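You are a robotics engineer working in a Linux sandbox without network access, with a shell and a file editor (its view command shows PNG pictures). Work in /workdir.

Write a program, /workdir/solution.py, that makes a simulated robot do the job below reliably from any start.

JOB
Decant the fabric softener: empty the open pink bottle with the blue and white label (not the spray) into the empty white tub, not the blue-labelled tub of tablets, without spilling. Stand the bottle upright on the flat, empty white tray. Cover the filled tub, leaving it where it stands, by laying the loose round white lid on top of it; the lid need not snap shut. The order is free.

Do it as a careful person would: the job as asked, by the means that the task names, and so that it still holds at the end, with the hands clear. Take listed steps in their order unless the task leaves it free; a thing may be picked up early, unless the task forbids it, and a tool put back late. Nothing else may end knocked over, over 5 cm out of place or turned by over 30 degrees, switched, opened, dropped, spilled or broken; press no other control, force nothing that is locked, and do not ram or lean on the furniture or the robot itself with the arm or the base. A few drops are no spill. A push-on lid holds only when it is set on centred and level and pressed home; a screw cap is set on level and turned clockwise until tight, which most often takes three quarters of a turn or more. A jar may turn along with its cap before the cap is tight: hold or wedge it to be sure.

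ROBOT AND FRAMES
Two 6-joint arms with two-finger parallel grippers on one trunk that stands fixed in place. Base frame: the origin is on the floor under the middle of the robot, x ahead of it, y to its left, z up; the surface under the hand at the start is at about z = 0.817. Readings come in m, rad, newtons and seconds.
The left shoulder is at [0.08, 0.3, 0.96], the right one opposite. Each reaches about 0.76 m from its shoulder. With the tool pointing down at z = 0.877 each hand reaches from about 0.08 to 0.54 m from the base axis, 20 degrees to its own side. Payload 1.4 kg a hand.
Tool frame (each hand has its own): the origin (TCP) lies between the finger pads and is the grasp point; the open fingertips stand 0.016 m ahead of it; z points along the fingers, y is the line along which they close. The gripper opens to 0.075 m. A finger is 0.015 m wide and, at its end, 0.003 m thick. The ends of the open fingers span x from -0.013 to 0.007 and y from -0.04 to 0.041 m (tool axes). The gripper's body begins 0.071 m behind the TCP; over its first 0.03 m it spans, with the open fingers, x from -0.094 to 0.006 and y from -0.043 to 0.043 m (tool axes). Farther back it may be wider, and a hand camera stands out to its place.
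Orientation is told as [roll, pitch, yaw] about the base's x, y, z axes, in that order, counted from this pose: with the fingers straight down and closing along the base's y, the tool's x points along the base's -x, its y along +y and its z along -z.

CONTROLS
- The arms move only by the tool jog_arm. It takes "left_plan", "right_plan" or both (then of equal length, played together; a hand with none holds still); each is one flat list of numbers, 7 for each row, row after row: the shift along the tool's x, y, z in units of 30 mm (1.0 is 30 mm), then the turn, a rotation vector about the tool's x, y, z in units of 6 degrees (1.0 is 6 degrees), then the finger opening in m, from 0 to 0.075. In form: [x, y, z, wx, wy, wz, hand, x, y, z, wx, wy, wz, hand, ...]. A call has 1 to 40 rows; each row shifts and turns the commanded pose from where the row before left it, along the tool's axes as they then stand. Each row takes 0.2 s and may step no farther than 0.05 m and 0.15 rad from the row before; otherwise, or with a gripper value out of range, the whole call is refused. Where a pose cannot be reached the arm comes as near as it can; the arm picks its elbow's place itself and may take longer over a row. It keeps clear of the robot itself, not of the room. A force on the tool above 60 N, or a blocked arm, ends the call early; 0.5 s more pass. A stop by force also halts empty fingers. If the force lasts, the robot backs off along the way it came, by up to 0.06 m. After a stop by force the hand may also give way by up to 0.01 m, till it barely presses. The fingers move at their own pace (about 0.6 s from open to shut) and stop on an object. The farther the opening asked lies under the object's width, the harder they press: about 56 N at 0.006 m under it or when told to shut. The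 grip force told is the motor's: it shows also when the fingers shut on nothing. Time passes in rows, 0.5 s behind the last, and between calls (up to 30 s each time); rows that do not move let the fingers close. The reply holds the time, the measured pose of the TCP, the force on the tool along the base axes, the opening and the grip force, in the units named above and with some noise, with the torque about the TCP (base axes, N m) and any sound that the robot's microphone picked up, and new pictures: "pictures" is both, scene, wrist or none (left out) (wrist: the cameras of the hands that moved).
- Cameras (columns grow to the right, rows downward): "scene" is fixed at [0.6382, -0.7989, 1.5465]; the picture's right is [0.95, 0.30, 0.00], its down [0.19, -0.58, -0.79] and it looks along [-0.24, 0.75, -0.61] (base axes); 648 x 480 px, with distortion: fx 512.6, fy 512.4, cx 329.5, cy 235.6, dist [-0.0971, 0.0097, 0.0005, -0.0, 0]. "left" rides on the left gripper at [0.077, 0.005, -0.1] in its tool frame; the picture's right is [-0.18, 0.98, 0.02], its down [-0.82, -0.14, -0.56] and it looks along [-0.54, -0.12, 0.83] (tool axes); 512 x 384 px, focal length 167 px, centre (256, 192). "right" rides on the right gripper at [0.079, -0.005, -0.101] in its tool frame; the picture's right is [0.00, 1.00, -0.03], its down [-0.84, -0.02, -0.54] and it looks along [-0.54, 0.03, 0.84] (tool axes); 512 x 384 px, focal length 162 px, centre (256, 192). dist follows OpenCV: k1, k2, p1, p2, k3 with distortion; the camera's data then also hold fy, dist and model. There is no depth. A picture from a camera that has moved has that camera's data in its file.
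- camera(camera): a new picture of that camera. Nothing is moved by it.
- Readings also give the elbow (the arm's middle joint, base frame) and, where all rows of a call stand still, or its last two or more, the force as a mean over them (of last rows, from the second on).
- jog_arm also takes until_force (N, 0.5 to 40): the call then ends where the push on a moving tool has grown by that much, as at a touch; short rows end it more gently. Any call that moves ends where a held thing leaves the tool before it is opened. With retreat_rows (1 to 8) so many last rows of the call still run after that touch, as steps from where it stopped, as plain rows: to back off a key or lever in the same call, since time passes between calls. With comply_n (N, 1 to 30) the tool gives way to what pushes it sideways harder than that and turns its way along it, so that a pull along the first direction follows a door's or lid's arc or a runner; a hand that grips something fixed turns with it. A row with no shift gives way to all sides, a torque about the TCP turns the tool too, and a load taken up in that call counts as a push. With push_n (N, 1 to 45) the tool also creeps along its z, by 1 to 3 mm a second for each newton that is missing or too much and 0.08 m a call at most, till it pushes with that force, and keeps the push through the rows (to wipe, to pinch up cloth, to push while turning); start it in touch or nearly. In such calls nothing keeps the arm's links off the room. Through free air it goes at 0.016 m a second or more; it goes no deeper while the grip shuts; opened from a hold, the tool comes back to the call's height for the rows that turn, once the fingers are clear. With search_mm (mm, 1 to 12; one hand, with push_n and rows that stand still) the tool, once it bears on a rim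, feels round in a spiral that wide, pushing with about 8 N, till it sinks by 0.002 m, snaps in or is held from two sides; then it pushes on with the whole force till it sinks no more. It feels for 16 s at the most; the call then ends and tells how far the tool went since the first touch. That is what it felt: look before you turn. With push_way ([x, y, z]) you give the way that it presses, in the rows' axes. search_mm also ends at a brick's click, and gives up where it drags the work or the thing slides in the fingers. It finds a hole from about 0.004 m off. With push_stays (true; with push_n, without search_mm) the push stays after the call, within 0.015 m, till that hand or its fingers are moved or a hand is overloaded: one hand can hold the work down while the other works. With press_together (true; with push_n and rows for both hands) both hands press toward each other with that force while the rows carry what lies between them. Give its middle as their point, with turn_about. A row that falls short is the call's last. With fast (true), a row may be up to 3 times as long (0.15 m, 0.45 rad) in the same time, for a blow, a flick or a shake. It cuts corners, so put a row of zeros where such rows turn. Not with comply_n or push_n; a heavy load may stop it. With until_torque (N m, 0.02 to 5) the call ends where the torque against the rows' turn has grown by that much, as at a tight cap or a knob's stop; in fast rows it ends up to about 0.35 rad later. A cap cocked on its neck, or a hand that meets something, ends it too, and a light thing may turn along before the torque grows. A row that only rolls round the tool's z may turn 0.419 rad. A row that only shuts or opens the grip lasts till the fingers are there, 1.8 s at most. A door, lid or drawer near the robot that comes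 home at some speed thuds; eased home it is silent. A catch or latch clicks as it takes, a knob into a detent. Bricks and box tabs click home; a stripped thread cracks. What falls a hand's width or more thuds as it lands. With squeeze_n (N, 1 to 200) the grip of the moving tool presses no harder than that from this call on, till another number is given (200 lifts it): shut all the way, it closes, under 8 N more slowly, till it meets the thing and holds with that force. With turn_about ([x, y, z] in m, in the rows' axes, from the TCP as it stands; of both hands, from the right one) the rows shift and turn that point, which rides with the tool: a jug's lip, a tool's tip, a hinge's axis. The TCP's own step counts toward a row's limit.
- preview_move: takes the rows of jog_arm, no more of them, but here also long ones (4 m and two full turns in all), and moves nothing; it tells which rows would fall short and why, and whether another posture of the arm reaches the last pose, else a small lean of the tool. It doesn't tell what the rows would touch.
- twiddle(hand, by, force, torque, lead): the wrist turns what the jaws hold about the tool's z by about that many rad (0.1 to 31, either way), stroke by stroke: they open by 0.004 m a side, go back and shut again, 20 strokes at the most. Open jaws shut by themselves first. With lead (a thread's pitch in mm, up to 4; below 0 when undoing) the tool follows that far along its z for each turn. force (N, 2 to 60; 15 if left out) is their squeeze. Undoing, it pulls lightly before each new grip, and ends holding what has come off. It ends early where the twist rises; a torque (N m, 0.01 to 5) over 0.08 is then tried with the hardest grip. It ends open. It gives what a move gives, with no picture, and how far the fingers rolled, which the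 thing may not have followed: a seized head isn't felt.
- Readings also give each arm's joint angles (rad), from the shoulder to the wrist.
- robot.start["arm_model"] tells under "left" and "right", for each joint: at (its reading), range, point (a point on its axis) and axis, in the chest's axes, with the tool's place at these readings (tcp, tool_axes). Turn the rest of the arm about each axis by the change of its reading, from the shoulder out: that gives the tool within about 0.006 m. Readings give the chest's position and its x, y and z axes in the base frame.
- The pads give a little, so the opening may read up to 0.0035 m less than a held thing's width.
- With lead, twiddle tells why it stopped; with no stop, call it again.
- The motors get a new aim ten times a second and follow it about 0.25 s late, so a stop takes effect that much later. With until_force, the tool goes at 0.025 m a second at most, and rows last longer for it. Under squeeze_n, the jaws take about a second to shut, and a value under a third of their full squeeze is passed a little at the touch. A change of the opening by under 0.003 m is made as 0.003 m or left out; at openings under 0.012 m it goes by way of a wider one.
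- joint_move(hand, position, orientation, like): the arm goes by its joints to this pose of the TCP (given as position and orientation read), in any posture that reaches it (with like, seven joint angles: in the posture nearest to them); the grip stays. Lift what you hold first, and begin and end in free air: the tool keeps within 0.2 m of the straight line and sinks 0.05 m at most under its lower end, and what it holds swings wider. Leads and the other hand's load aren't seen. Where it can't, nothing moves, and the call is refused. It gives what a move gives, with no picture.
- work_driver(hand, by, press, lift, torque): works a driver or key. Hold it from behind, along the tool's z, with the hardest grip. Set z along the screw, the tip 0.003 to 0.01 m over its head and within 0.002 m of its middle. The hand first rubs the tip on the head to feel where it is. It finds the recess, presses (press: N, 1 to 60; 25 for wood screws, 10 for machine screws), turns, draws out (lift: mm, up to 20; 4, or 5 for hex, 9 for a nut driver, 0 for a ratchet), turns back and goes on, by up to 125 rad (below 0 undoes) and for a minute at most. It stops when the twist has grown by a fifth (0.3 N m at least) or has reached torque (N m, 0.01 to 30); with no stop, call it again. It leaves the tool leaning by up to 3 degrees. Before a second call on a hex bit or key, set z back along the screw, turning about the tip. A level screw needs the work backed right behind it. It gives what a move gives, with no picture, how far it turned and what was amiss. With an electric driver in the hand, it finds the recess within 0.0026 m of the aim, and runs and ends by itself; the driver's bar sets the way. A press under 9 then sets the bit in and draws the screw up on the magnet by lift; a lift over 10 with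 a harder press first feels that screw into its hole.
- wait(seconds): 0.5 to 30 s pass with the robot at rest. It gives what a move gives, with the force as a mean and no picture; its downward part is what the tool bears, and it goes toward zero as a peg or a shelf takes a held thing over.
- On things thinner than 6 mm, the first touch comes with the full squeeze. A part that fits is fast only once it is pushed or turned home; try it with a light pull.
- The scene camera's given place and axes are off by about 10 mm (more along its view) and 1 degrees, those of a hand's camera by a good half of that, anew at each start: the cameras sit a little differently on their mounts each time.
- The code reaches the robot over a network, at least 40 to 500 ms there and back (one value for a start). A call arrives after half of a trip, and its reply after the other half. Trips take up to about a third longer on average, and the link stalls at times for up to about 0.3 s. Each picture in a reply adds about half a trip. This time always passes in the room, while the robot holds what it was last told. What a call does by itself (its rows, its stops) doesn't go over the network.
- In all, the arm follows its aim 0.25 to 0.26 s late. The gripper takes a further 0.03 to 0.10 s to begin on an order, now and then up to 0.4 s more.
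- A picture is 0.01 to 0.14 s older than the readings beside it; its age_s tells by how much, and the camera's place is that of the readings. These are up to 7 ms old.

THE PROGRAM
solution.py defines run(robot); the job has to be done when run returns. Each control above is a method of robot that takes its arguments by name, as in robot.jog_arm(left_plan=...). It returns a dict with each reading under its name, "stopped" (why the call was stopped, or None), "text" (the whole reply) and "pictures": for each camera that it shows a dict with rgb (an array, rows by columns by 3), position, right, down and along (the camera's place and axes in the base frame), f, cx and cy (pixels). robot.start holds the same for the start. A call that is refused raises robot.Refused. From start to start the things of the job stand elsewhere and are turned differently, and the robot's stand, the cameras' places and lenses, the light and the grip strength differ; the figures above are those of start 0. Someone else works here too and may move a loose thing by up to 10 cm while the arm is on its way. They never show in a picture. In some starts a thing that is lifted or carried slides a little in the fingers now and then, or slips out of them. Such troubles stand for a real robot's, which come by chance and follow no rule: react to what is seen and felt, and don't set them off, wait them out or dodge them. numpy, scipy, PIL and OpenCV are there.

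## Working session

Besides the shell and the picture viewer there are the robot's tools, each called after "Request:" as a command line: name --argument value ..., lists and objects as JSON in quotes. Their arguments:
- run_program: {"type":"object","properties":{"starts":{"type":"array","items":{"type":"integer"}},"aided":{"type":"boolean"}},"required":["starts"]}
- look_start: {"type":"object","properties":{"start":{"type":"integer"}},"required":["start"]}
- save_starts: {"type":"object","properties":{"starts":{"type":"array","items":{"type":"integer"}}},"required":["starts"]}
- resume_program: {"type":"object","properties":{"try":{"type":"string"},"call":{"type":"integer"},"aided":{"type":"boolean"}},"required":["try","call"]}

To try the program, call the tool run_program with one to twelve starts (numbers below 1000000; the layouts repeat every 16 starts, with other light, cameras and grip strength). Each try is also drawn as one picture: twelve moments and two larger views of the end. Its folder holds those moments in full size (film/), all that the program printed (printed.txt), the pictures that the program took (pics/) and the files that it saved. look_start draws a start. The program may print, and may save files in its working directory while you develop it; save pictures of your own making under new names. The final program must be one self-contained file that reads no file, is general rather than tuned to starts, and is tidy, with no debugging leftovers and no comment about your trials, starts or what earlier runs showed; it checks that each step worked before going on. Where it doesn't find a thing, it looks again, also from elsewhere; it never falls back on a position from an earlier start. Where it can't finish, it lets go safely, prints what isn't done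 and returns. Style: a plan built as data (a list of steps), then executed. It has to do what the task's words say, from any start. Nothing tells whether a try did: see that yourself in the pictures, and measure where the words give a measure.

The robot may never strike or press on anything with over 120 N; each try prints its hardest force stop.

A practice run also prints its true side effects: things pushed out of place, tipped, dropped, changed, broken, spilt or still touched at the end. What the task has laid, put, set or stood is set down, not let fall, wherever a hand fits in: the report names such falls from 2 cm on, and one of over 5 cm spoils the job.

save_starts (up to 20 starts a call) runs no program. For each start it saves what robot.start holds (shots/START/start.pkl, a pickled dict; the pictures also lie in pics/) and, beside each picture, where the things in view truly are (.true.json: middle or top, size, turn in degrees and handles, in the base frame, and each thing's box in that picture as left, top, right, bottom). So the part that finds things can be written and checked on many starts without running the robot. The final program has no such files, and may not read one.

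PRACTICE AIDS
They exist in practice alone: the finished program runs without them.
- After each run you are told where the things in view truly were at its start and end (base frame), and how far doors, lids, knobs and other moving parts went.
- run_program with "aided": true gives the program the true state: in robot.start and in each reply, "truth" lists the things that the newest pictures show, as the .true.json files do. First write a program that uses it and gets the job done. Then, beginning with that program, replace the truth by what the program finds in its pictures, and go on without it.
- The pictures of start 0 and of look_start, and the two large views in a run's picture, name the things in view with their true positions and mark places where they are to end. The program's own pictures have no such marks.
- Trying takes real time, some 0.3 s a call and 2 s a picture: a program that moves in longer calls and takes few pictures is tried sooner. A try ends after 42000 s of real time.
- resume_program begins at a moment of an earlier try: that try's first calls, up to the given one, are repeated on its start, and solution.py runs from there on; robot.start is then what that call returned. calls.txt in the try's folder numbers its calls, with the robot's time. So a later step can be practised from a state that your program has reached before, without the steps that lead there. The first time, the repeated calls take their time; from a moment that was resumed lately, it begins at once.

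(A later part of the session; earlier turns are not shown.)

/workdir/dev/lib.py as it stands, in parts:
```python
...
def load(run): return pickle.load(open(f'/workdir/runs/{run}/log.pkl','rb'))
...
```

View /workdir/runs/035_start181/film.png

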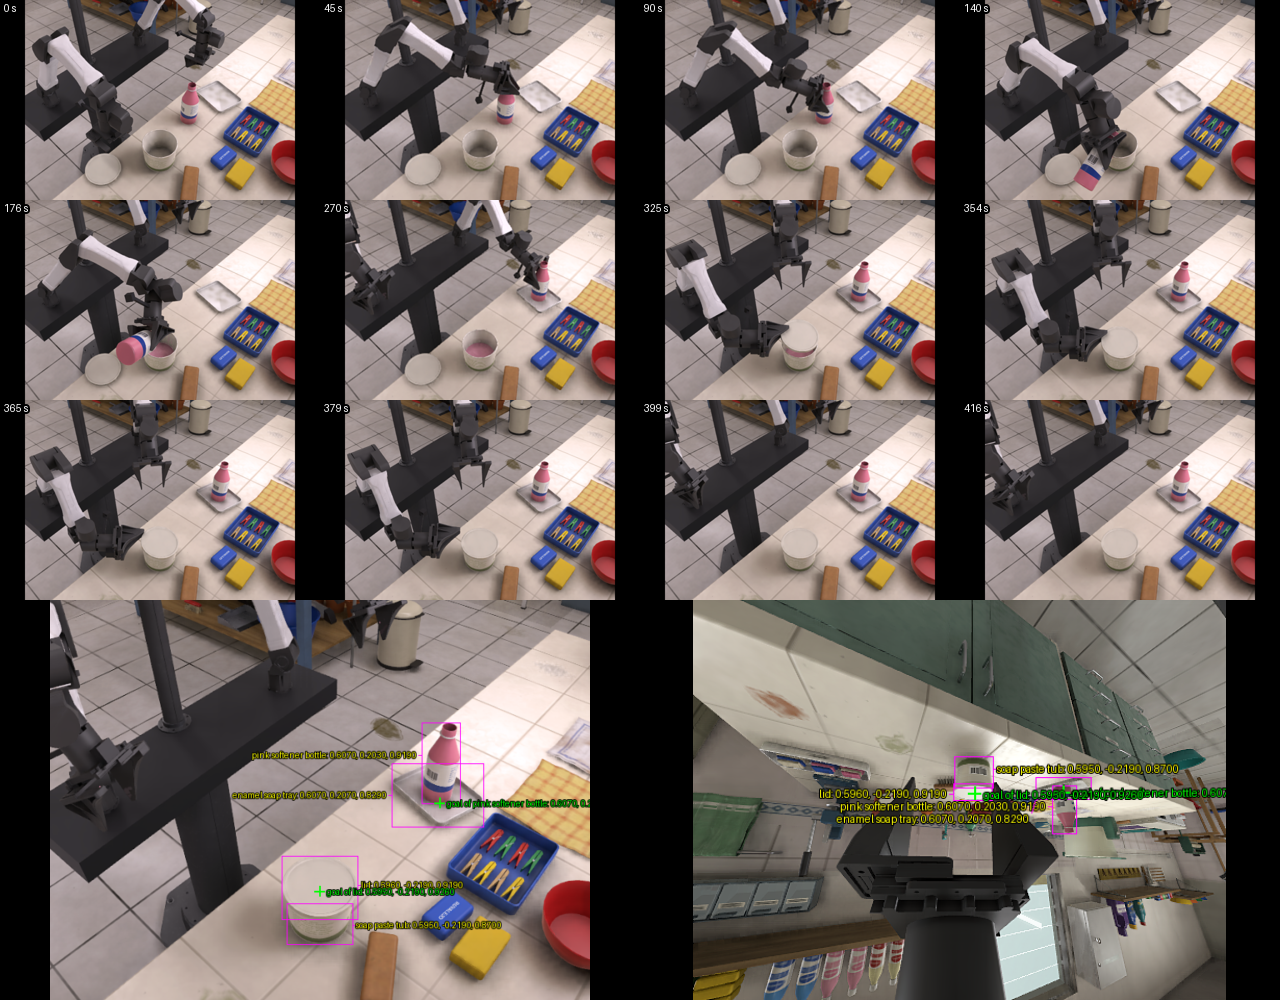

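View /workdir/runs/035_start182/film.png

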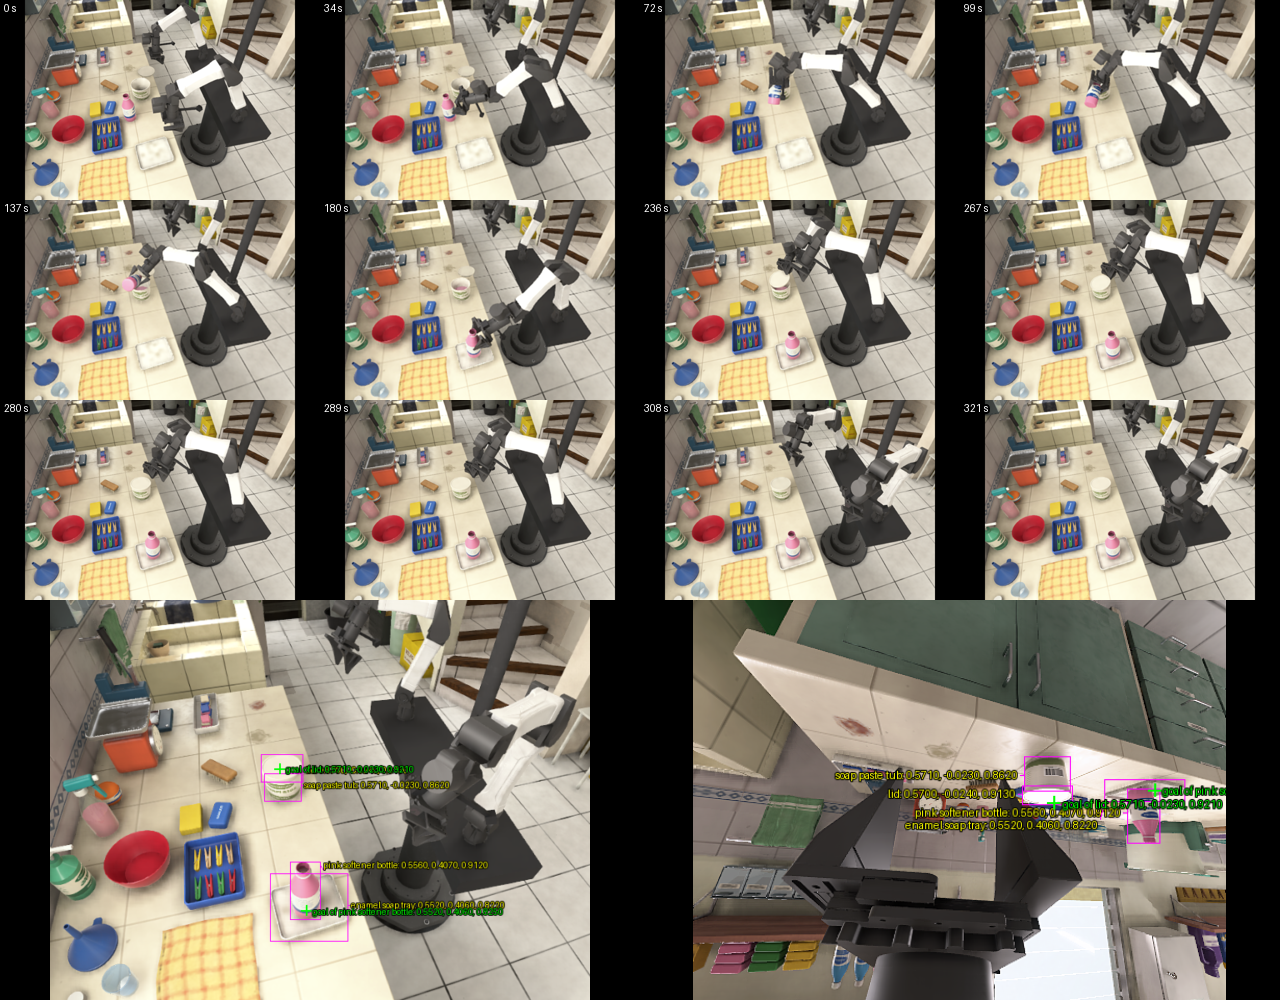

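```bash
cd /workdir && ls runs/035_start181 runs/035_start181/film; grep -n -i "left the tool\|thud" runs/035_start181/calls.txt | cut -c1-400; head -3 runs/035_start181/calls.txt | cut -c1-400; ls runs/035_start182/pics | tail -12
```

```text
runs/035_start181:
calls.txt
film
film.png
pics
printed.txt
solution.py

runs/035_start181/film:
00_0s.png
01_45s.png
02_90s.png
03_140s.png
04_176s.png
05_270s.png
06_325s.png
07_354s.png
08_365s.png
09_379s.png
10_399s.png
11_416s.png
1 2.8 s jog_arm
2 3.1 s camera
3 5.8 s jog_arm
246_left.json
246_left.png
247_right.json
247_right.png
248_scene.json
248_scene.png
249_left.json
249_left.png
250_right.json
250_right.png
251_scene.json
251_scene.png
```

Request:
run_program --starts '[188,189,190,191,192,193,194,195]'

```text
start 188: the program ran to its end; ended at 274 s after 242 calls; force stops 0; side effects: none; picture: runs/036_start188/film.png
truly, at the start (base frame, m): pink softener bottle middle [0.614, 0.079, 0.904], turned 101.0 degrees; soap paste tub middle [0.569, -0.06, 0.859], turned 61.0 degrees; enamel soap tray middle [0.625, 0.298, 0.818], turned -83.0 degrees; lid middle [0.472, -0.315, 0.815], turned 173.0 degrees; jaw of peg tray one middle [0.798, 0.197, 0.82], turned to -0.0 degrees (shut 0.0, open 17.0); scrub brush middle [0.803, -0.177, 0.829], turned -136.0 degrees; red clothes peg middle [0.807, 0.193, 0.82], turned -99.0 degrees; jaw of peg tray two middle [0.787, 0.107, 0.82], turned to -0.0 degrees (shut 0.0, open 17.0); wad of soap ends middle [0.761, -0.553, 0.832], turned -97.0 degrees; beige clothes peg middle [0.796, 0.104, 0.82], turned -94.0 degrees
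truly, at the end (base frame, m): pink softener bottle middle [0.626, 0.293, 0.908], turned 118.0 degrees; soap paste tub middle [0.565, -0.06, 0.859], turned 63.0 degrees; enamel soap tray middle [0.625, 0.298, 0.818], turned -83.0 degrees; lid middle [0.566, -0.058, 0.91], turned -160.0 degrees
truly, parts that move: jaw of peg tray one turns from 0 (shut) to 17 (open) degrees: -0 at the start, -0 to -0 on the way, -0 at the end; jaw of peg tray two turns from 0 (shut) to 17 (open) degrees: -0 at the start, -0 to -0 on the way, -0 at the end; jaw of peg tray four turns from 0 (shut) to 17 (open) degrees: -0 at the start, -0 to -0 on the way, -0 at the end; jaw of peg tray three turns from 0 (shut) to 17 (open) degrees: -0 at the start, -0 to -0 on the way, -0 at the end; jaw of peg tray six turns from 0 (shut) to 17 (open) degrees: -0 at the start, -0 to -0 on the way, -0 at the end; jaw of peg tray five turns from 0 (shut) to 17 (open) degrees: -0 at the start, -0 to -0 on the way, -0 at the end; jaw of peg tray seven turns from 0 (shut) to 17 (open) degrees: -0 at the start, -0 to -0 on the way, -0 at the end; right counter door turns from 0 (shut) to 105 (open) degrees: 0 at the start, 0 to 0 on the way, 0 at the end
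Done.

start 189: the program ran to its end; ended at 320 s after 257 calls; force stops 0; side effects: none; picture: runs/036_start189/film.png
truly, at the start (base frame, m): pink softener bottle middle [0.534, 0.109, 0.908], turned 85.0 degrees; soap paste tub middle [0.59, -0.146, 0.863], turned -63.0 degrees; enamel soap tray middle [0.552, 0.286, 0.822], turned -112.0 degrees; lid middle [0.509, -0.332, 0.819], turned -178.0 degrees; scrub brush middle [0.726, -0.178, 0.833], turned -68.0 degrees; jaw of peg tray one middle [0.758, 0.222, 0.823], turned to -0.0 degrees (shut 0.0, open 17.0); red clothes peg middle [0.767, 0.22, 0.823], turned -92.0 degrees; jaw of peg tray three middle [0.787, 0.223, 0.823], turned to -0.0 degrees (shut 0.0, open 17.0); jaw of peg tray two middle [0.76, 0.132, 0.823], turned to -0.0 degrees (shut 0.0, open 17.0); green clothes peg middle [0.797, 0.221, 0.823], turned -89.0 degrees; beige clothes peg middle [0.77, 0.131, 0.823], turned -87.0 degrees; tablet drawer middle [0.646, 0.536, 0.643], slid to 0.0 (shut 0.0, open 0.368); jaw of peg tray four middle [0.79, 0.133, 0.823], turned to -0.0 degrees (shut 0.0, open 17.0); blue soap bar middle [0.753, -0.054, 0.829], turned -57.0 degrees; jaw of peg tray five middle [0.817, 0.224, 0.823], turned to -0.0 degrees (shut 0.0, open 17.0); peg tray middle [0.808, 0.177, 0.832], turned -88.0 degrees
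truly, at the end (base frame, m): pink softener bottle middle [0.554, 0.286, 0.912], turned 108.0 degrees; soap paste tub middle [0.588, -0.146, 0.863], turned -64.0 degrees; enamel soap tray middle [0.552, 0.286, 0.822], turned -112.0 degrees; lid middle [0.588, -0.146, 0.912], turned -162.0 degrees
truly, parts that move: jaw of peg tray one turns from 0 (shut) to 17 (open) degrees: -0 at the start, -0 to -0 on the way, -0 at the end; jaw of peg tray three turns from 0 (shut) to 17 (open) degrees: -0 at the start, -0 to -0 on the way, -0 at the end; jaw of peg tray two turns from 0 (shut) to 17 (open) degrees: -0 at the start, -0 to -0 on the way, -0 at the end; tablet drawer slides from 0 (shut) to 368 (open) mm: 0 at the start, 0 to 0 on the way, 0 at the end; jaw of peg tray four turns from 0 (shut) to 17 (open) degrees: -0 at the start, -0 to -0 on the way, -0 at the end; jaw of peg tray five turns from 0 (shut) to 17 (open) degrees: -0 at the start, -0 to -0 on the way, -0 at the end; jaw of peg tray six turns from 0 (shut) to 17 (open) degrees: -0 at the start, -0 to -0 on the way, -0 at the end; jaw of peg tray seven turns from 0 (shut) to 17 (open) degrees: -0 at the start, -0 to -0 on the way, -0 at the end
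Done.

start 190: the program ran to its end; ended at 278 s after 251 calls; force stops 0; side effects: none; picture: runs/036_start190/film.png
truly, at the start (base frame, m): pink softener bottle middle [0.592, 0.048, 0.923], turned 49.0 degrees; soap paste tub middle [0.549, -0.187, 0.877], turned -5.0 degrees; enamel soap tray middle [0.653, 0.21, 0.837], turned 9.0 degrees; lid middle [0.496, -0.363, 0.834], turned 175.0 degrees; scrub brush middle [0.738, -0.22, 0.848], turned -153.0 degrees; blue soap bar middle [0.736, -0.053, 0.844], turned -123.0 degrees; jaw of peg tray one middle [0.811, 0.157, 0.838], turned to -0.0 degrees (shut 0.0, open 17.0); tablet drawer middle [0.739, 0.482, 0.658], slid to 0.0 (shut 0.0, open 0.368); red clothes peg middle [0.82, 0.154, 0.838], turned -99.0 degrees
truly, at the end (base frame, m): pink softener bottle middle [0.653, 0.206, 0.927], turned 66.0 degrees; soap paste tub middle [0.55, -0.184, 0.877], turned -5.0 degrees; enamel soap tray middle [0.653, 0.21, 0.837], turned 9.0 degrees; lid middle [0.55, -0.184, 0.926], turned -161.0 degrees
truly, parts that move: jaw of peg tray one turns from 0 (shut) to 17 (open) degrees: -0 at the start, -0 to -0 on the way, -0 at the end; tablet drawer slides from 0 (shut) to 368 (open) mm: 0 at the start, 0 to 0 on the way, 0 at the end; jaw of peg tray two turns from 0 (shut) to 17 (open) degrees: -0 at the start, -0 to -0 on the way, -0 at the end; jaw of peg tray four turns from 0 (shut) to 17 (open) degrees: -0 at the start, -0 to -0 on the way, -0 at the end; jaw of peg tray three turns from 0 (shut) to 17 (open) degrees: -0 at the start, -0 to -0 on the way, -0 at the end; jaw of peg tray six turns from 0 (shut) to 17 (open) degrees: -0 at the start, -0 to -0 on the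 way, -0 at the end; jaw of peg tray eight turns from 0 (shut) to 17 (open) degrees: -0 at the start, -0 to -0 on the way, -0 at the end; jaw of peg tray five turns from 0 (shut) to 17 (open) degrees: -0 at the start, -0 to -0 on the way, -0 at the end
Done.

start 191: the program ran to its end; ended at 375 s after 243 calls; force stops 0; side effects: none; picture: runs/036_start191/film.png
truly, at the start (base frame, m): pink softener bottle middle [0.599, 0.111, 0.919], turned -152.0 degrees; soap paste tub middle [0.528, -0.024, 0.874], turned -166.0 degrees; enamel soap tray middle [0.538, 0.405, 0.833], turned -41.0 degrees; lid middle [0.53, -0.217, 0.83], turned -174.0 degrees; jaw of peg tray one middle [0.737, 0.353, 0.834], turned to -0.0 degrees (shut 0.0, open 17.0); jaw of peg tray two middle [0.746, 0.263, 0.834], turned to -0.0 degrees (shut 0.0, open 17.0); red clothes peg middle [0.746, 0.352, 0.834], turned -87.0 degrees; beige clothes peg middle [0.755, 0.263, 0.834], turned -82.0 degrees; jaw of peg tray three middle [0.769, 0.356, 0.834], turned to -0.0 degrees (shut 0.0, open 17.0); jaw of peg tray four middle [0.778, 0.267, 0.834], turned to -0.0 degrees (shut 0.0, open 17.0); green clothes peg middle [0.778, 0.355, 0.834], turned -84.0 degrees; yellow clothes peg middle [0.787, 0.266, 0.834], turned -86.0 degrees; peg tray middle [0.792, 0.312, 0.843], turned -84.0 degrees; jaw of peg tray five middle [0.798, 0.359, 0.834], turned to -0.0 degrees (shut 0.0, open 17.0); jaw of peg tray six middle [0.808, 0.27, 0.834], turned to -0.0 degrees (shut 0.0, open 17.0); red clothes peg middle [0.807, 0.359, 0.834], turned -81.0 degrees
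truly, at the end (base frame, m): pink softener bottle middle [0.536, 0.404, 0.923], turned -121.0 degrees; soap paste tub middle [0.528, -0.024, 0.874], turned -166.0 degrees; enamel soap tray middle [0.538, 0.405, 0.833], turned -41.0 degrees; lid middle [0.529, -0.023, 0.923], turned -146.0 degrees
truly, parts that move: jaw of peg tray one turns from 0 (shut) to 17 (open) degrees: -0 at the start, -0 to -0 on the way, -0 at the end; jaw of peg tray two turns from 0 (shut) to 17 (open) degrees: -0 at the start, -0 to -0 on the way, -0 at the end; jaw of peg tray three turns from 0 (shut) to 17 (open) degrees: -0 at the start, -0 to -0 on the way, -0 at the end; jaw of peg tray four turns from 0 (shut) to 17 (open) degrees: -0 at the start, -0 to -0 on the way, -0 at the end; jaw of peg tray five turns from 0 (shut) to 17 (open) degrees: -0 at the start, -0 to -0 on the way, -0 at the end; jaw of peg tray six turns from 0 (shut) to 17 (open) degrees: -0 at the start, -0 to -0 on the way, -0 at the end; jaw of peg tray seven turns from 0 (shut) to 17 (open) degrees: -0 at the start, -0 to -0 on the way, -0 at the end; right counter door turns from 0 (shut) to 105 (open) degrees: 0 at the start, 0 to 0 on the way, 0 at the end
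Done.

start 192: the program ran to its end; ended at 242 s after 230 calls; force stops 0; side effects: none; picture: runs/036_start192/film.png
truly, at the start (base frame, m): pink softener bottle middle [0.628, 0.057, 0.911], turned 9.0 degrees; soap paste tub middle [0.509, -0.071, 0.866], turned 144.0 degrees; enamel soap tray middle [0.615, 0.24, 0.825], turned 156.0 degrees; lid middle [0.465, -0.332, 0.822], turned 175.0 degrees; scrub brush middle [0.701, -0.168, 0.836], turned -150.0 degrees; jaw of peg tray one middle [0.774, 0.192, 0.826], turned to -0.0 degrees (shut 0.0, open 17.0); red clothes peg middle [0.783, 0.188, 0.826], turned -98.0 degrees; jaw of peg tray two middle [0.766, 0.101, 0.826], turned to -0.0 degrees (shut 0.0, open 17.0); jaw of peg tray three middle [0.804, 0.189, 0.826], turned to -0.0 degrees (shut 0.0, open 17.0); beige clothes peg middle [0.776, 0.099, 0.826], turned -93.0 degrees; green clothes peg middle [0.813, 0.186, 0.826], turned -95.0 degrees; tablet drawer middle [0.698, 0.516, 0.646], slid to 0.0 (shut 0.0, open 0.368); wad of soap ends middle [0.762, -0.559, 0.839], turned -95.0 degrees; jaw of peg tray four middle [0.797, 0.099, 0.826], turned to -0.0 degrees (shut 0.0, open 17.0)
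truly, at the end (base frame, m): pink softener bottle middle [0.616, 0.242, 0.915], turned 25.0 degrees; soap paste tub middle [0.508, -0.071, 0.866], turned 143.0 degrees; enamel soap tray middle [0.615, 0.24, 0.825], turned 156.0 degrees; lid middle [0.508, -0.071, 0.914], turned -157.0 degrees
truly, parts that move: jaw of peg tray one turns from 0 (shut) to 17 (open) degrees: -0 at the start, -0 to -0 on the way, -0 at the end; jaw of peg tray two turns from 0 (shut) to 17 (open) degrees: -0 at the start, -0 to -0 on the way, -0 at the end; jaw of peg tray three turns from 0 (shut) to 17 (open) degrees: -0 at the start, -0 to -0 on the way, -0 at the end; tablet drawer slides from 0 (shut) to 368 (open) mm: 0 at the start, 0 to 0 on the way, 0 at the end; jaw of peg tray four turns from 0 (shut) to 17 (open) degrees: -0 at the start, -0 to -0 on the way, -0 at the end; jaw of peg tray six turns from 0 (shut) to 17 (open) degrees: -0 at the start, -0 to -0 on the way, -0 at the end; jaw of peg tray five turns from 0 (shut) to 17 (open) degrees: -0 at the start, -0 to -0 on the way, -0 at the end; jaw of peg tray seven turns from 0 (shut) to 17 (open) degrees: -0 at the start, -0 to -0 on the way, -0 at the end
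Done.

start 193: the program ran to its end; ended at 272 s after 249 calls; force stops 0; side effects: none; picture: runs/036_start193/film.png
truly, at the start (base frame, m): pink softener bottle middle [0.556, 0.148, 0.904], turned 100.0 degrees; soap paste tub middle [0.628, -0.097, 0.859], turned -146.0 degrees; enamel soap tray middle [0.648, 0.295, 0.818], turned 155.0 degrees; lid middle [0.516, -0.284, 0.815], turned 177.0 degrees; jaw of peg tray one middle [0.812, 0.247, 0.819], turned to -0.0 degrees (shut 0.0, open 17.0); red clothes peg middle [0.82, 0.244, 0.819], turned -97.0 degrees; jaw of peg tray two middle [0.806, 0.157, 0.819], turned to -0.0 degrees (shut 0.0, open 17.0); beige clothes peg middle [0.815, 0.154, 0.819], turned -91.0 degrees; scrub brush middle [0.823, -0.18, 0.829], turned -89.0 degrees
truly, at the end (base frame, m): pink softener bottle middle [0.649, 0.293, 0.908], turned 107.0 degrees; soap paste tub middle [0.625, -0.099, 0.859], turned -147.0 degrees; enamel soap tray middle [0.648, 0.295, 0.818], turned 155.0 degrees; lid middle [0.626, -0.098, 0.911], turned -159.0 degrees
truly, parts that move: jaw of peg tray one turns from 0 (shut) to 17 (open) degrees: -0 at the start, -0 to -0 on the way, -0 at the end; jaw of peg tray two turns from 0 (shut) to 17 (open) degrees: -0 at the start, -0 to -0 on the way, -0 at the end; jaw of peg tray four turns from 0 (shut) to 17 (open) degrees: -0 at the start, -0 to -0 on the way, -0 at the end; jaw of peg tray three turns from 0 (shut) to 17 (open) degrees: -0 at the start, -0 to -0 on the way, -0 at the end; jaw of peg tray six turns from 0 (shut) to 17 (open) degrees: -0 at the start, -0 to -0 on the way, -0 at the end; jaw of peg tray eight turns from 0 (shut) to 17 (open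) degrees: -0 at the start, -0 to -0 on the way, -0 at the end; jaw of peg tray five turns from 0 (shut) to 17 (open) degrees: -0 at the start, -0 to -0 on the way, -0 at the end; jaw of peg tray seven turns from 0 (shut) to 17 (open) degrees: -0 at the start, -0 to -0 on the way, -0 at the end
Done.

start 194: the program ran to its end; ended at 330 s after 237 calls; force stops 0; side effects: none; picture: runs/036_start194/film.png
truly, at the start (base frame, m): pink softener bottle middle [0.675, 0.109, 0.921], turned 180.0 degrees; soap paste tub middle [0.634, -0.05, 0.875], turned -138.0 degrees; enamel soap tray middle [0.556, 0.273, 0.835], turned -169.0 degrees; lid middle [0.48, -0.302, 0.831], turned 176.0 degrees; scrub brush middle [0.728, -0.17, 0.846], turned -58.0 degrees; jaw of peg tray one middle [0.785, 0.224, 0.836], turned to -0.0 degrees (shut 0.0, open 17.0); red clothes peg middle [0.794, 0.221, 0.836], turned -98.0 degrees; jaw of peg tray two middle [0.778, 0.134, 0.836], turned to -0.0 degrees (shut 0.0, open 17.0); beige clothes peg middle [0.787, 0.132, 0.836], turned -93.0 degrees; jaw of peg tray three middle [0.815, 0.222, 0.836], turned to -0.0 degrees (shut 0.0, open 17.0); green clothes peg middle [0.823, 0.219, 0.836], turned -95.0 degrees; wad of soap ends middle [0.778, -0.526, 0.849], turned -94.0 degrees; jaw of peg tray four middle [0.808, 0.132, 0.836], turned to -0.0 degrees (shut 0.0, open 17.0)
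truly, at the end (base frame, m): pink softener bottle middle [0.558, 0.272, 0.925], turned -166.0 degrees; soap paste tub middle [0.634, -0.05, 0.875], turned -138.0 degrees; enamel soap tray middle [0.556, 0.273, 0.835], turned -169.0 degrees; lid middle [0.634, -0.05, 0.924], turned -165.0 degrees
truly, parts that move: jaw of peg tray one turns from 0 (shut) to 17 (open) degrees: -0 at the start, -0 to -0 on the way, -0 at the end; jaw of peg tray two turns from 0 (shut) to 17 (open) degrees: -0 at the start, -0 to -0 on the way, -0 at the end; jaw of peg tray three turns from 0 (shut) to 17 (open) degrees: -0 at the start, -0 to -0 on the way, -0 at the end; jaw of peg tray four turns from 0 (shut) to 17 (open) degrees: -0 at the start, -0 to -0 on the way, -0 at the end; jaw of peg tray six turns from 0 (shut) to 17 (open) degrees: -0 at the start, -0 to -0 on the way, -0 at the end; jaw of peg tray eight turns from 0 (shut) to 17 (open) degrees: -0 at the start, -0 to -0 on the way, -0 at the end; jaw of peg tray five turns from 0 (shut) to 17 (open) degrees: -0 at the start, -0 to -0 on the way, -0 at the end; right counter door turns from 0 (shut) to 105 (open) degrees: 0 at the start, 0 to 0 on the way, 0 at the end
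Done.

start 195: the program ran to its end; ended at 356 s after 229 calls; force stops 0; side effects: none; picture: runs/036_start195/film.png
truly, at the start (base frame, m): pink softener bottle middle [0.552, 0.135, 0.915], turned -122.0 degrees; soap paste tub middle [0.544, -0.01, 0.869], turned 29.0 degrees; enamel soap tray middle [0.525, 0.335, 0.829], turned 25.0 degrees; lid middle [0.529, -0.213, 0.825], turned -173.0 degrees; jaw of peg tray one middle [0.727, 0.361, 0.83], turned to -0.0 degrees (shut 0.0, open 17.0); jaw of peg tray two middle [0.739, 0.271, 0.83], turned to -0.0 degrees (shut 0.0, open 17.0); red clothes peg middle [0.737, 0.359, 0.83], turned -86.0 degrees; beige clothes peg middle [0.749, 0.271, 0.83], turned -81.0 degrees; jaw of peg tray three middle [0.757, 0.364, 0.83], turned to -0.0 degrees (shut 0.0, open 17.0); jaw of peg tray four middle [0.768, 0.275, 0.83], turned to -0.0 degrees (shut 0.0, open 17.0); green clothes peg middle [0.767, 0.363, 0.83], turned -82.0 degrees; yellow clothes peg middle [0.778, 0.274, 0.83], turned -84.0 degrees; peg tray middle [0.783, 0.32, 0.838], turned -83.0 degrees; jaw of peg tray five middle [0.788, 0.367, 0.83], turned to -0.0 degrees (shut 0.0, open 17.0); blue soap bar middle [0.759, 0.129, 0.836], turned -81.0 degrees; jaw of peg tray six middle [0.798, 0.278, 0.83], turned to -0.0 degrees (shut 0.0, open 17.0)
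truly, at the end (base frame, m): pink softener bottle middle [0.53, 0.335, 0.919], turned -101.0 degrees; soap paste tub middle [0.544, -0.01, 0.869], turned 29.0 degrees; enamel soap tray middle [0.525, 0.335, 0.829], turned 25.0 degrees; lid middle [0.544, -0.01, 0.918], turned -153.0 degrees
truly, parts that move: jaw of peg tray one turns from 0 (shut) to 17 (open) degrees: -0 at the start, -0 to -0 on the way, -0 at the end; jaw of peg tray two turns from 0 (shut) to 17 (open) degrees: -0 at the start, -0 to -0 on the way, -0 at the end; jaw of peg tray three turns from 0 (shut) to 17 (open) degrees: -0 at the start, -0 to -0 on the way, -0 at the end; jaw of peg tray four turns from 0 (shut) to 17 (open) degrees: -0 at the start, -0 to -0 on the way, -0 at the end; jaw of peg tray five turns from 0 (shut) to 17 (open) degrees: -0 at the start, -0 to -0 on the way, -0 at the end; jaw of peg tray six turns from 0 (shut) to 17 (open) degrees: -0 at the start, -0 to -0 on the way, -0 at the end; jaw of peg tray eight turns from 0 (shut) to 17 (open) degrees: -0 at the start, -0 to -0 on the way, -0 at the end; right counter door turns from 0 (shut) to 105 (open) degrees: 0 at the start, 0 to 0 on the way, 0 at the end
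Done.
```

```bash
cd /workdir && cat runs/036_start193/pics/$(ls runs/036_start193/pics | grep scene.json | tail -1) | head -c 900; echo; cat > /tmp/ends.py <<'E'
import json,glob,cv2,numpy as np
T={'035_start182':(0.571,-0.023,0.90),'036_start188':(0.565,-0.06,0.897),'036_start193':(0.625,-0.099,0.897),'036_start194':(0.634,-0.05,0.913)}
rows=[]
for r,p in T.items():
    tiles=[]
    for cam,idx in (('scene',-1),('left',-1),('right',-1),('left',-3),('right',-3)):
        f=sorted(glob.glob(f'runs/{r}/pics/*_{cam}.png'))[idx]
        j=json.load(open(f[:-4]+'.json'))
        d=np.array(p)-j['position']; z=d@j['along']
        u=j['cx']+j['f']*(d@j['right'])/z; v=j['cy']+j['f']*(d@j['down'])/z
        h=j['f']*0.11/z
        im=cv2.imread(f)
        s=256/(2*h)
        t=cv2.warpAffine(im,np.array([[s,0,128-s*u],[0,s,128-s*v]]),(256,256),flags=cv2.INTER_CUBIC)
        cv2.putText(t,r[-3:]+' '+f.split('/')[-1][:-4],(3,14),0,0.45,(0,0,255),1)
        tiles.append(t)
    rows.append(np.hstack(tiles))
cv2.imwrite('v/ends_036.png',np.vstack(rows))
E
python3 /tmp/ends.py; grep -n "def pour\|def empty\|def steer_pour\|def .*empt\|^PLAN" solution.py
```

```text
{"position": [0.8672, 0.6474, 1.6476], "right": [-0.851, 0.5252, 0.0], "down": [0.3882, 0.6291, -0.6734], "along": [-0.3537, -0.5731, -0.7393], "f": 438.3, "cx": 324.8, "cy": 226.5, "fy": 439.9, "dist": [-0.0881, 0.0051, 0.0012, 0.0009, 0], "model": "radial", "age_s": 0.028}
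530:PLAN_GRID = np.moveaxis(np.mgrid[0.30:0.93:CELL, -0.66:0.66:CELL, 0:1], 0, -1)[:, :, 0]
1224:def pouring_poses(tub, way, spin, tilt):
1363:def steer_pour(bench, arm, tools, angles):
1374:def pour(bench):
1410:def bottle_emptied(bench):
1729:def empty_hands(bench):
1761:PLAN = [
1777:def attempt(bench, action, check=None):
```

View /workdir/v/ends_036.png

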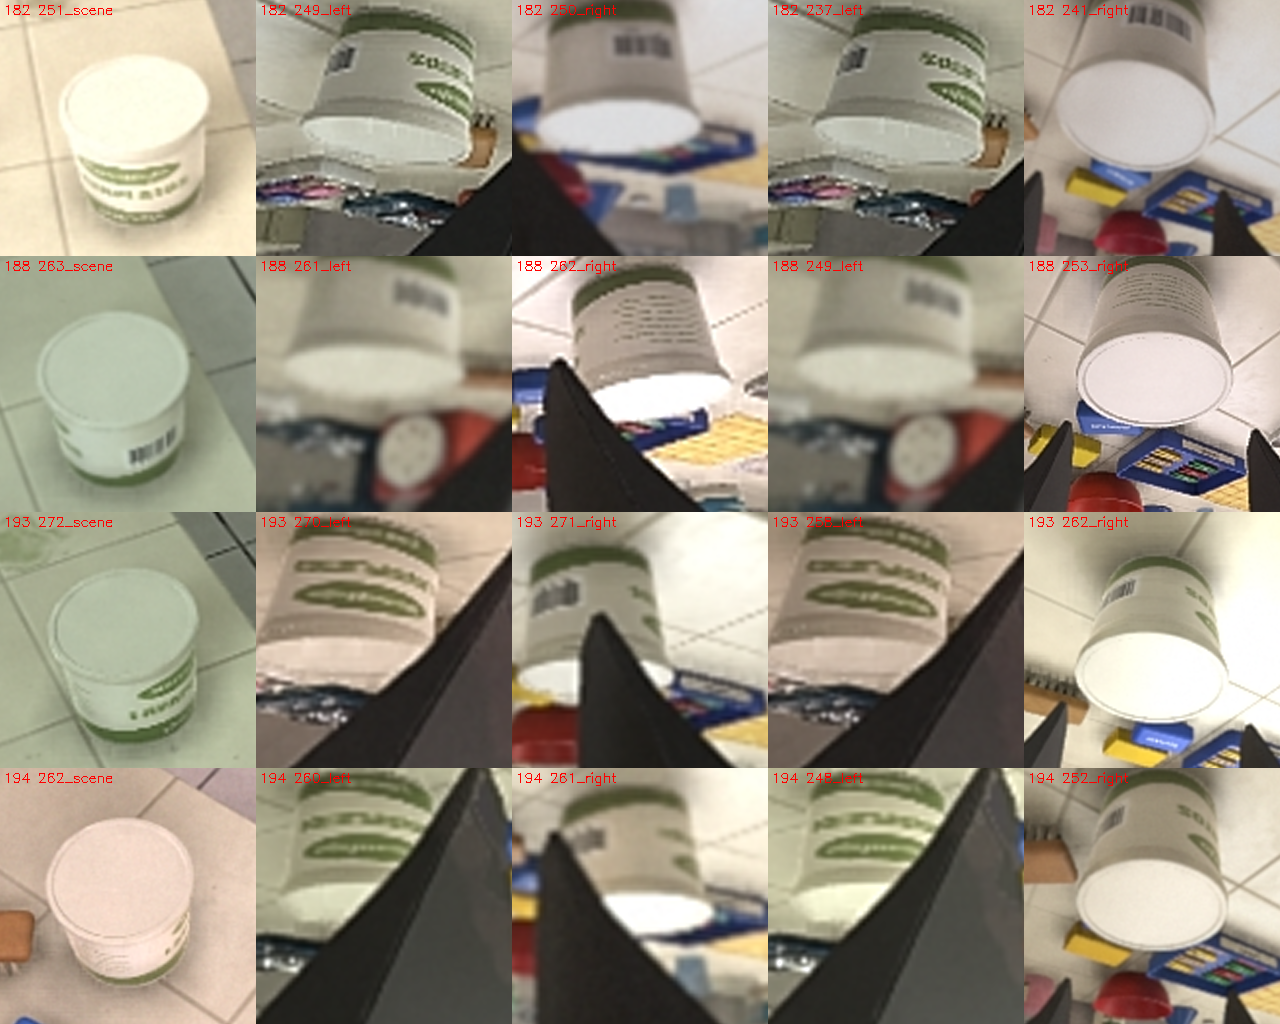

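```bash
cd /workdir && cmp solution.py runs/036_start195/solution.py && cmp solution.py runs/035_start180/solution.py && echo same; sed -n 1355,1425p solution.py; sed -n 1725,1803p solution.py; grep -n "#" solution.py | cut -c1-160
```

```text
same
        pick_bottle(bench, bench.nearer_arm(TUB), True)


def ready_to_pour(bench):
    arm = bench.holder(BOTTLE)
    return bool(arm and holds_well(arm) and plan_pour(bench, arm, arm.hold(), LEAST_TILT))


def steer_pour(bench, arm, tools, angles):
    """These angles (heading, spin, tilt), with the first two changed a little where the arm runs short of room."""
    changes = box(np.arange(-4, 5) * DEG, np.arange(-4, 5) * DEG, [0])
    poses = tools(angles + changes)
    cost = 0.5 * np.abs(changes).sum(1) - np.minimum(arm.room(poses), 0.3)
    best = choose(bench, arm, poses[:, None], cost, skin(hand_parts(2 * BOTTLE.radius)), [BOTTLE], 0.002)
    if not best:
        raise Setback("the hand cannot tip the bottle further as it now holds it")
    return angles + changes[best[0]]


def pour(bench):
    """Tip the bottle over the tub a little at a time, let it drain and right it again the way it came."""
    arm = bench.holder(BOTTLE)
    plans = [(plan[0] - 10 * tilt, tilt, *plan[1:]) for tilt in np.linspace(LEAST_TILT, FULL_TILT, 4)
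             if (plan := plan_pour(bench, arm, arm.hold(), tilt))]
    _, most, way, spin = min(plans)
    tub, course = bench.place(TUB), [np.array([way, spin, 0.0])]

    def tools(angles):
        return pouring_poses(tub, *np.transpose(angles)) @ arm.hold().inverse()

    rest(bench, bench.other(arm))
    travel(bench, arm, tools(course[0]))
    try:
        for count, tilt in enumerate(np.append([0, 25 * DEG], np.linspace(45 * DEG, most, 22))):
            angles = steer_pour(bench, arm, tools, np.append(course[-1][:2], tilt))
            stage = np.linspace(course[-1], angles, int((tilt - course[-1][2]) / 0.08) + 2)[1:]
            arm.follow(arm.joints_for(tools(stage)), 0.02, 0.06)
            course.extend(stage)
            see_grip(bench, arm, [bench.look(arm)])
            weigh(arm, 0.6)
            bench.bottle_weights.append(arm.weight)
            if count % 3 == 2 or count == 0:
                confirm(bench, TUB, [bench.look(bench.other(arm)), bench.look()], 0.012)
            arm.settle(tools(angles), 0.005, 2, arm.hold().apply([BOTTLE.height * UP])[0])
        bench.wait(4)
        bench.drained = bench.pose(BOTTLE).tilt() > LEAST_TILT - 3 * DEG
    finally:
        if arm.held:
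            arm.follow(arm.joints_for(tools(course[::-1])), 0.025, 0.1)


def softener_shows(bench, thing, views):
    return max(bench.pink_share(thing, view) for view in views) > 0.03


def bottle_emptied(bench):
    """The bottle has hung mouth down over the tub, and it has grown lighter or the tub shows the softener."""
    if not bench.drained:
        return False
    lighter = np.mean(bench.bottle_weights[:8]) - np.mean(bench.bottle_weights[-3:])
    return lighter > 1.0 or softener_shows(bench, TUB, bench.look_all())


def tray_places(bench):
    """Places on the tray's floor for the bottle's foot, and a cost that favours the middle."""
    x, y = options(*(np.linspace(-1, 1, 5) * (half - BOTTLE.radius - 0.024) for half in TRAY.half))
    return bench.pose(TRAY).apply(np.column_stack([x, y, 0 * x + TRAY.floor])), 40 * np.hypot(x, y)


def stand_bottle(bench):
    """Stand the bottle on the tray, passing it to the other hand if the tray is out of this one's reach."""
            if not (bench.check_hold(arm, bench.look_all()) and holds_well(arm)):
                put_down(bench, arm)


def empty_hands(bench):
    for arm in bench.arms:
        if arm.held:
            put_down(bench, arm)


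def withdraw(bench):
    """Draw the empty hands straight back from whatever they are close to."""
    for arm in bench.arms:
        if not arm.held:
            arm.weight = 0.0
            if bench.clearance(arm.tool().apply(bulk(arm))) < 0.025:
                arm.move(arm.tool().shifted(-STAND_OFF * arm.tool().axes[:, 2]), 0.012)
            arm.asked = WIDE_OPEN


def clear_hands(bench):
    for arm in bench.arms:
        if not arm.held:
            rest(bench, arm)
            arm.fingers(WIDE_OPEN)


def job_holds(bench):
    clear = all(not arm.held and bench.clearance(arm.tool().apply(bulk(arm))) > 0.05 for arm in bench.arms)
    return clear and bottle_on_tray(bench) and lid_on_tub(bench)


# ---------------------------------------------------------------- the plan

Step = namedtuple("Step", "aim action check again_from attempts")

PLAN = [
    Step("set up the hands' cameras", prepare_cameras, cameras_ready, prepare_cameras, 4),
    Step("find the bottle, the tub, the lid and the tray", survey, all_found, survey, 4),
    Step("take up the bottle", take_bottle, ready_to_pour, take_bottle, 12),
    Step("empty the bottle into the tub", pour, bottle_emptied, take_bottle, 6),
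    Step("stand the bottle on the tray", stand_bottle, bottle_on_tray, stand_bottle, 10),
    Step("get at the lid's edge", draw_lid_out, lid_at_hand, draw_lid_out, 6),
    Step("take up the lid", take_lid, lid_lifted, draw_lid_out, 10),
    Step("lay the lid on the tub", lay_lid, lid_on_tub, draw_lid_out, 6),
    Step("centre the lid", centre_lid, lid_centred, draw_lid_out, 2),
    Step("bring the hands clear and see that all still holds", clear_hands, job_holds, stand_bottle, 3),
]
RECOVERY = [secure_loads, withdraw, survey]
LAST_RESORT = [secure_loads, empty_hands, withdraw, clear_hands]


def attempt(bench, action, check=None):
    """Do an action; tell whether it went through and passed its check."""
    try:
        action(bench)
        return not check or check(bench)
    except (Setback, bench.robot.Refused) as setback:
        print("Setback:", setback)
        return False


def run(robot):
    bench, index, setbacks = Bench(robot), 0, Counter()
    while index < len(PLAN):
        step = PLAN[index]
        if attempt(bench, step.action, step.check):
            index += 1
            continue
        setbacks[step] += 1
        giving_up = setbacks[step] >= step.attempts
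        if all_found(bench):
            for action in LAST_RESORT if giving_up else RECOVERY:
                attempt(bench, action)
        if giving_up:
            print("Not done:", "; ".join(step.aim for step in PLAN[index:]))
            return
        index = [earlier.action for earlier in PLAN].index(step.again_from)
    print("Done.")
23:# ---------------------------------------------------------------- geometry
110:# ---------------------------------------------------------------- the arm's build
198:# ---------------------------------------------------------------- shapes
200:# How red, green and blue change across an edge, going outward or upward.
207:# Colours, as tests on the logarithms of red, green and blue, less the counter's, that all reach 1 on that colour.
320:# The outline of a finger as its camera sees it: x, y beyond the pad, z in the tool's frame.
338:# ---------------------------------------------------------------- pictures
527:# ---------------------------------------------------------------- searching the counter
623:# ---------------------------------------------------------------- measured quantities
662:# ---------------------------------------------------------------- moving an arm
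806:# ---------------------------------------------------------------- what stands where
881:    # -------- pictures
936:    # -------- finding things
1042:# ---------------------------------------------------------------- getting about
1174:# ---------------------------------------------------------------- steps: looking round
1218:# ---------------------------------------------------------------- steps: the bottle
1456:# ---------------------------------------------------------------- steps: the lid
1705:# ---------------------------------------------------------------- steps: getting clear
1757:# ---------------------------------------------------------------- the plan
```

```bash
cd /workdir && for r in runs/035_start18? runs/036_start1??; do echo "$r: $(grep -v '^$' $r/printed.txt | cut -c1-90 | tr '\n' '|')"; done; cut -d' ' -f4 runs/036_start193/calls.txt | sort | uniq -c; grep -n wait runs/036_start193/calls.txt | head -20; cat runs/036_start193/pics/100_*.json | head -c 600
```

```text
runs/035_start180: Done.|
runs/035_start181: Setback: the right arm stopped short (stopped in row 6 (right hand): the held thing left t|Done.|
runs/035_start182: Done.|
runs/035_start183: Done.|
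runs/035_start184: Done.|
runs/035_start185: Done.|
runs/035_start186: Done.|
runs/035_start187: Done.|
runs/036_start188: Done.|
runs/036_start189: Done.|
runs/036_start190: Done.|
runs/036_start191: Done.|
runs/036_start192: Done.|
runs/036_start193: Done.|
runs/036_start194: Done.|
runs/036_start195: Done.|
    125 camera
    123 jog_arm
      1 wait
128:128 133.8 s waitcat: 'runs/036_start193/pics/100_*.json': No such file or directory
```

```bash
cd /workdir && ls runs/036_start193/pics/*.png | xargs -n1 basename | tr '\n' ' ' | sed 's/.png//g'; echo; awk '{printf "%s:%s ", $1, substr($4,1,1)}' runs/036_start193/calls.txt | cut -c1-1100; for r in runs/035_start18? runs/036_start1??; do echo $r $(grep wait $r/calls.txt | tr '\n' ';'); done
```

```text
000_left 000_right 000_scene 002_left 005_left 006_left 008_right 011_right 012_right 013_scene 015_left 018_right 022_left 025_left 028_left 032_left 034_left 037_left 040_left 044_left 045_right 046_scene 048_left 053_left 054_right 055_scene 059_left 064_left 068_left 069_right 070_scene 074_left 079_left 084_left 085_right 086_scene 090_left 093_left 097_left 098_right 099_scene 101_left 104_left 109_left 110_right 111_scene 113_left 118_left 120_left 121_right 122_scene 124_left 129_left 131_left 132_right 133_scene 136_left 139_left 143_left 144_right 145_scene 150_left 151_right 152_scene 153_left 156_left 163_left 168_left 169_right 170_scene 174_right 175_scene 177_right 178_scene 183_right 184_left 185_scene 187_left 188_scene 190_left 191_scene 192_right 195_left 196_scene 197_right 209_left 210_scene 212_left 213_scene 215_left 216_scene 218_left 219_scene 221_left 222_scene 224_left 225_scene 227_left 228_scene 230_left 231_scene 233_left 234_scene 236_left 237_scene 239_left 240_scene 242_left 243_scene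 245_left 246_scene 248_left 249_scene 251_left 252_scene 254_left 255_scene 258_left 259_right 260_scene 262_right 263_scene 267_left 268_right 269_scene 270_left 271_right 272_scene 
1:j 2:c 3:j 4:c 5:c 6:j 7:c 8:j 9:c 10:c 11:c 12:j 13:c 14:j 15:c 16:j 17:j 18:c 19:j 20:c 21:j 22:j 23:c 24:j 25:j 26:c 27:j 28:c 29:j 30:c 31:j 32:j 33:c 34:j 35:j 36:c 37:c 38:c 39:j 40:c 41:j 42:j 43:j 44:c 45:c 46:c 47:j 48:j 49:j 50:c 51:j 52:j 53:j 54:c 55:j 56:j 57:c 58:c 59:c 60:j 61:j 62:j 63:c 64:j 65:j 66:j 67:c 68:j 69:j 70:j 71:c 72:c 73:c 74:j 75:j 76:j 77:c 78:j 79:c 80:j 81:j 82:j 83:c 84:c 85:c 86:j 87:c 88:j 89:j 90:c 91:j 92:j 93:j 94:c 95:c 96:c 97:j 98:c 99:j 100:j 101:j 102:c 103:j 104:c 105:c 106:c 107:j 108:c 109:j 110:j 111:j 112:c 113:j 114:c 115:c 116:c 117:j 118:j 119:c 120:j 121:j 122:c 123:j 124:j 125:c 126:c 127:c 128:w 129:j 130:j 131:c 132:c 133:c 134:c 135:j 136:j 137:c 138:j 139:j 140:j 141:j 142:j 143:c 144:j 145:j 146:j 147:c 148:c 149:c 150:j 151:j 152:c 153:c 154:j 155:c 156:c 157:j 158:j 159:j 160:j 161:c 162:c 163:c 164:j 165:c 166:c 167:j 168:c 169:c 170:c 171:j 172:j 173:c 174:c 175:c 176:j 177:j 178:j 179:j 180:j 181:j 182:j 183:j 184:j 185:j 186:c 187:c 188:j 189:c 190:c 191:j 192:c 193:c 194:j 195:c 196:c 197:j 198:c 199:c 200:j 201:c 20
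runs/035_start180 113 147.6 s wait;
runs/035_start181 28 46.4 s wait;138 191.1 s wait;
runs/035_start182 117 155.5 s wait;
runs/035_start183 142 148.7 s wait;
runs/035_start184 115 133.0 s wait;
runs/035_start185 122 120.7 s wait;
runs/035_start186 115 174.9 s wait;
runs/035_start187 131 157.1 s wait;
runs/036_start188 125 134.7 s wait;
runs/036_start189 109 126.3 s wait;
runs/036_start190 127 137.1 s wait;
runs/036_start191 128 190.8 s wait;
runs/036_start192 117 117.0 s wait;
runs/036_start193 128 133.8 s wait;
runs/036_start194 122 162.1 s wait;
runs/036_start195 113 168.5 s wait;
```

```bash
cd /workdir && cat > /tmp/pours.py <<'E'
import glob,cv2,numpy as np
tiles=[]
for r in sorted(glob.glob('runs/035_start*')+glob.glob('runs/036_start*')):
    calls=[l.split()[3] for l in open(r+'/calls.txt') if len(l.split())>3]
    w=max(i for i,c in enumerate(calls) if c=='wait')
    n=calls[:w].count('camera')
    pics=[p for p in sorted(glob.glob(r+'/pics/*.png')) if '/000_' not in p]
    f=pics[n-3]
    im=cv2.imread(f)[40:340,96:416].copy()
    cv2.putText(im,r[-3:]+' '+f.split('/')[-1][:-4],(3,14),0,0.5,(0,0,255),1)
    tiles.append(im)
cv2.imwrite('v/pours_036.png',np.vstack([np.hstack(tiles[i:i+4]) for i in range(0,16,4)]))
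E
python3 /tmp/pours.py
```

```text
(no output)
```

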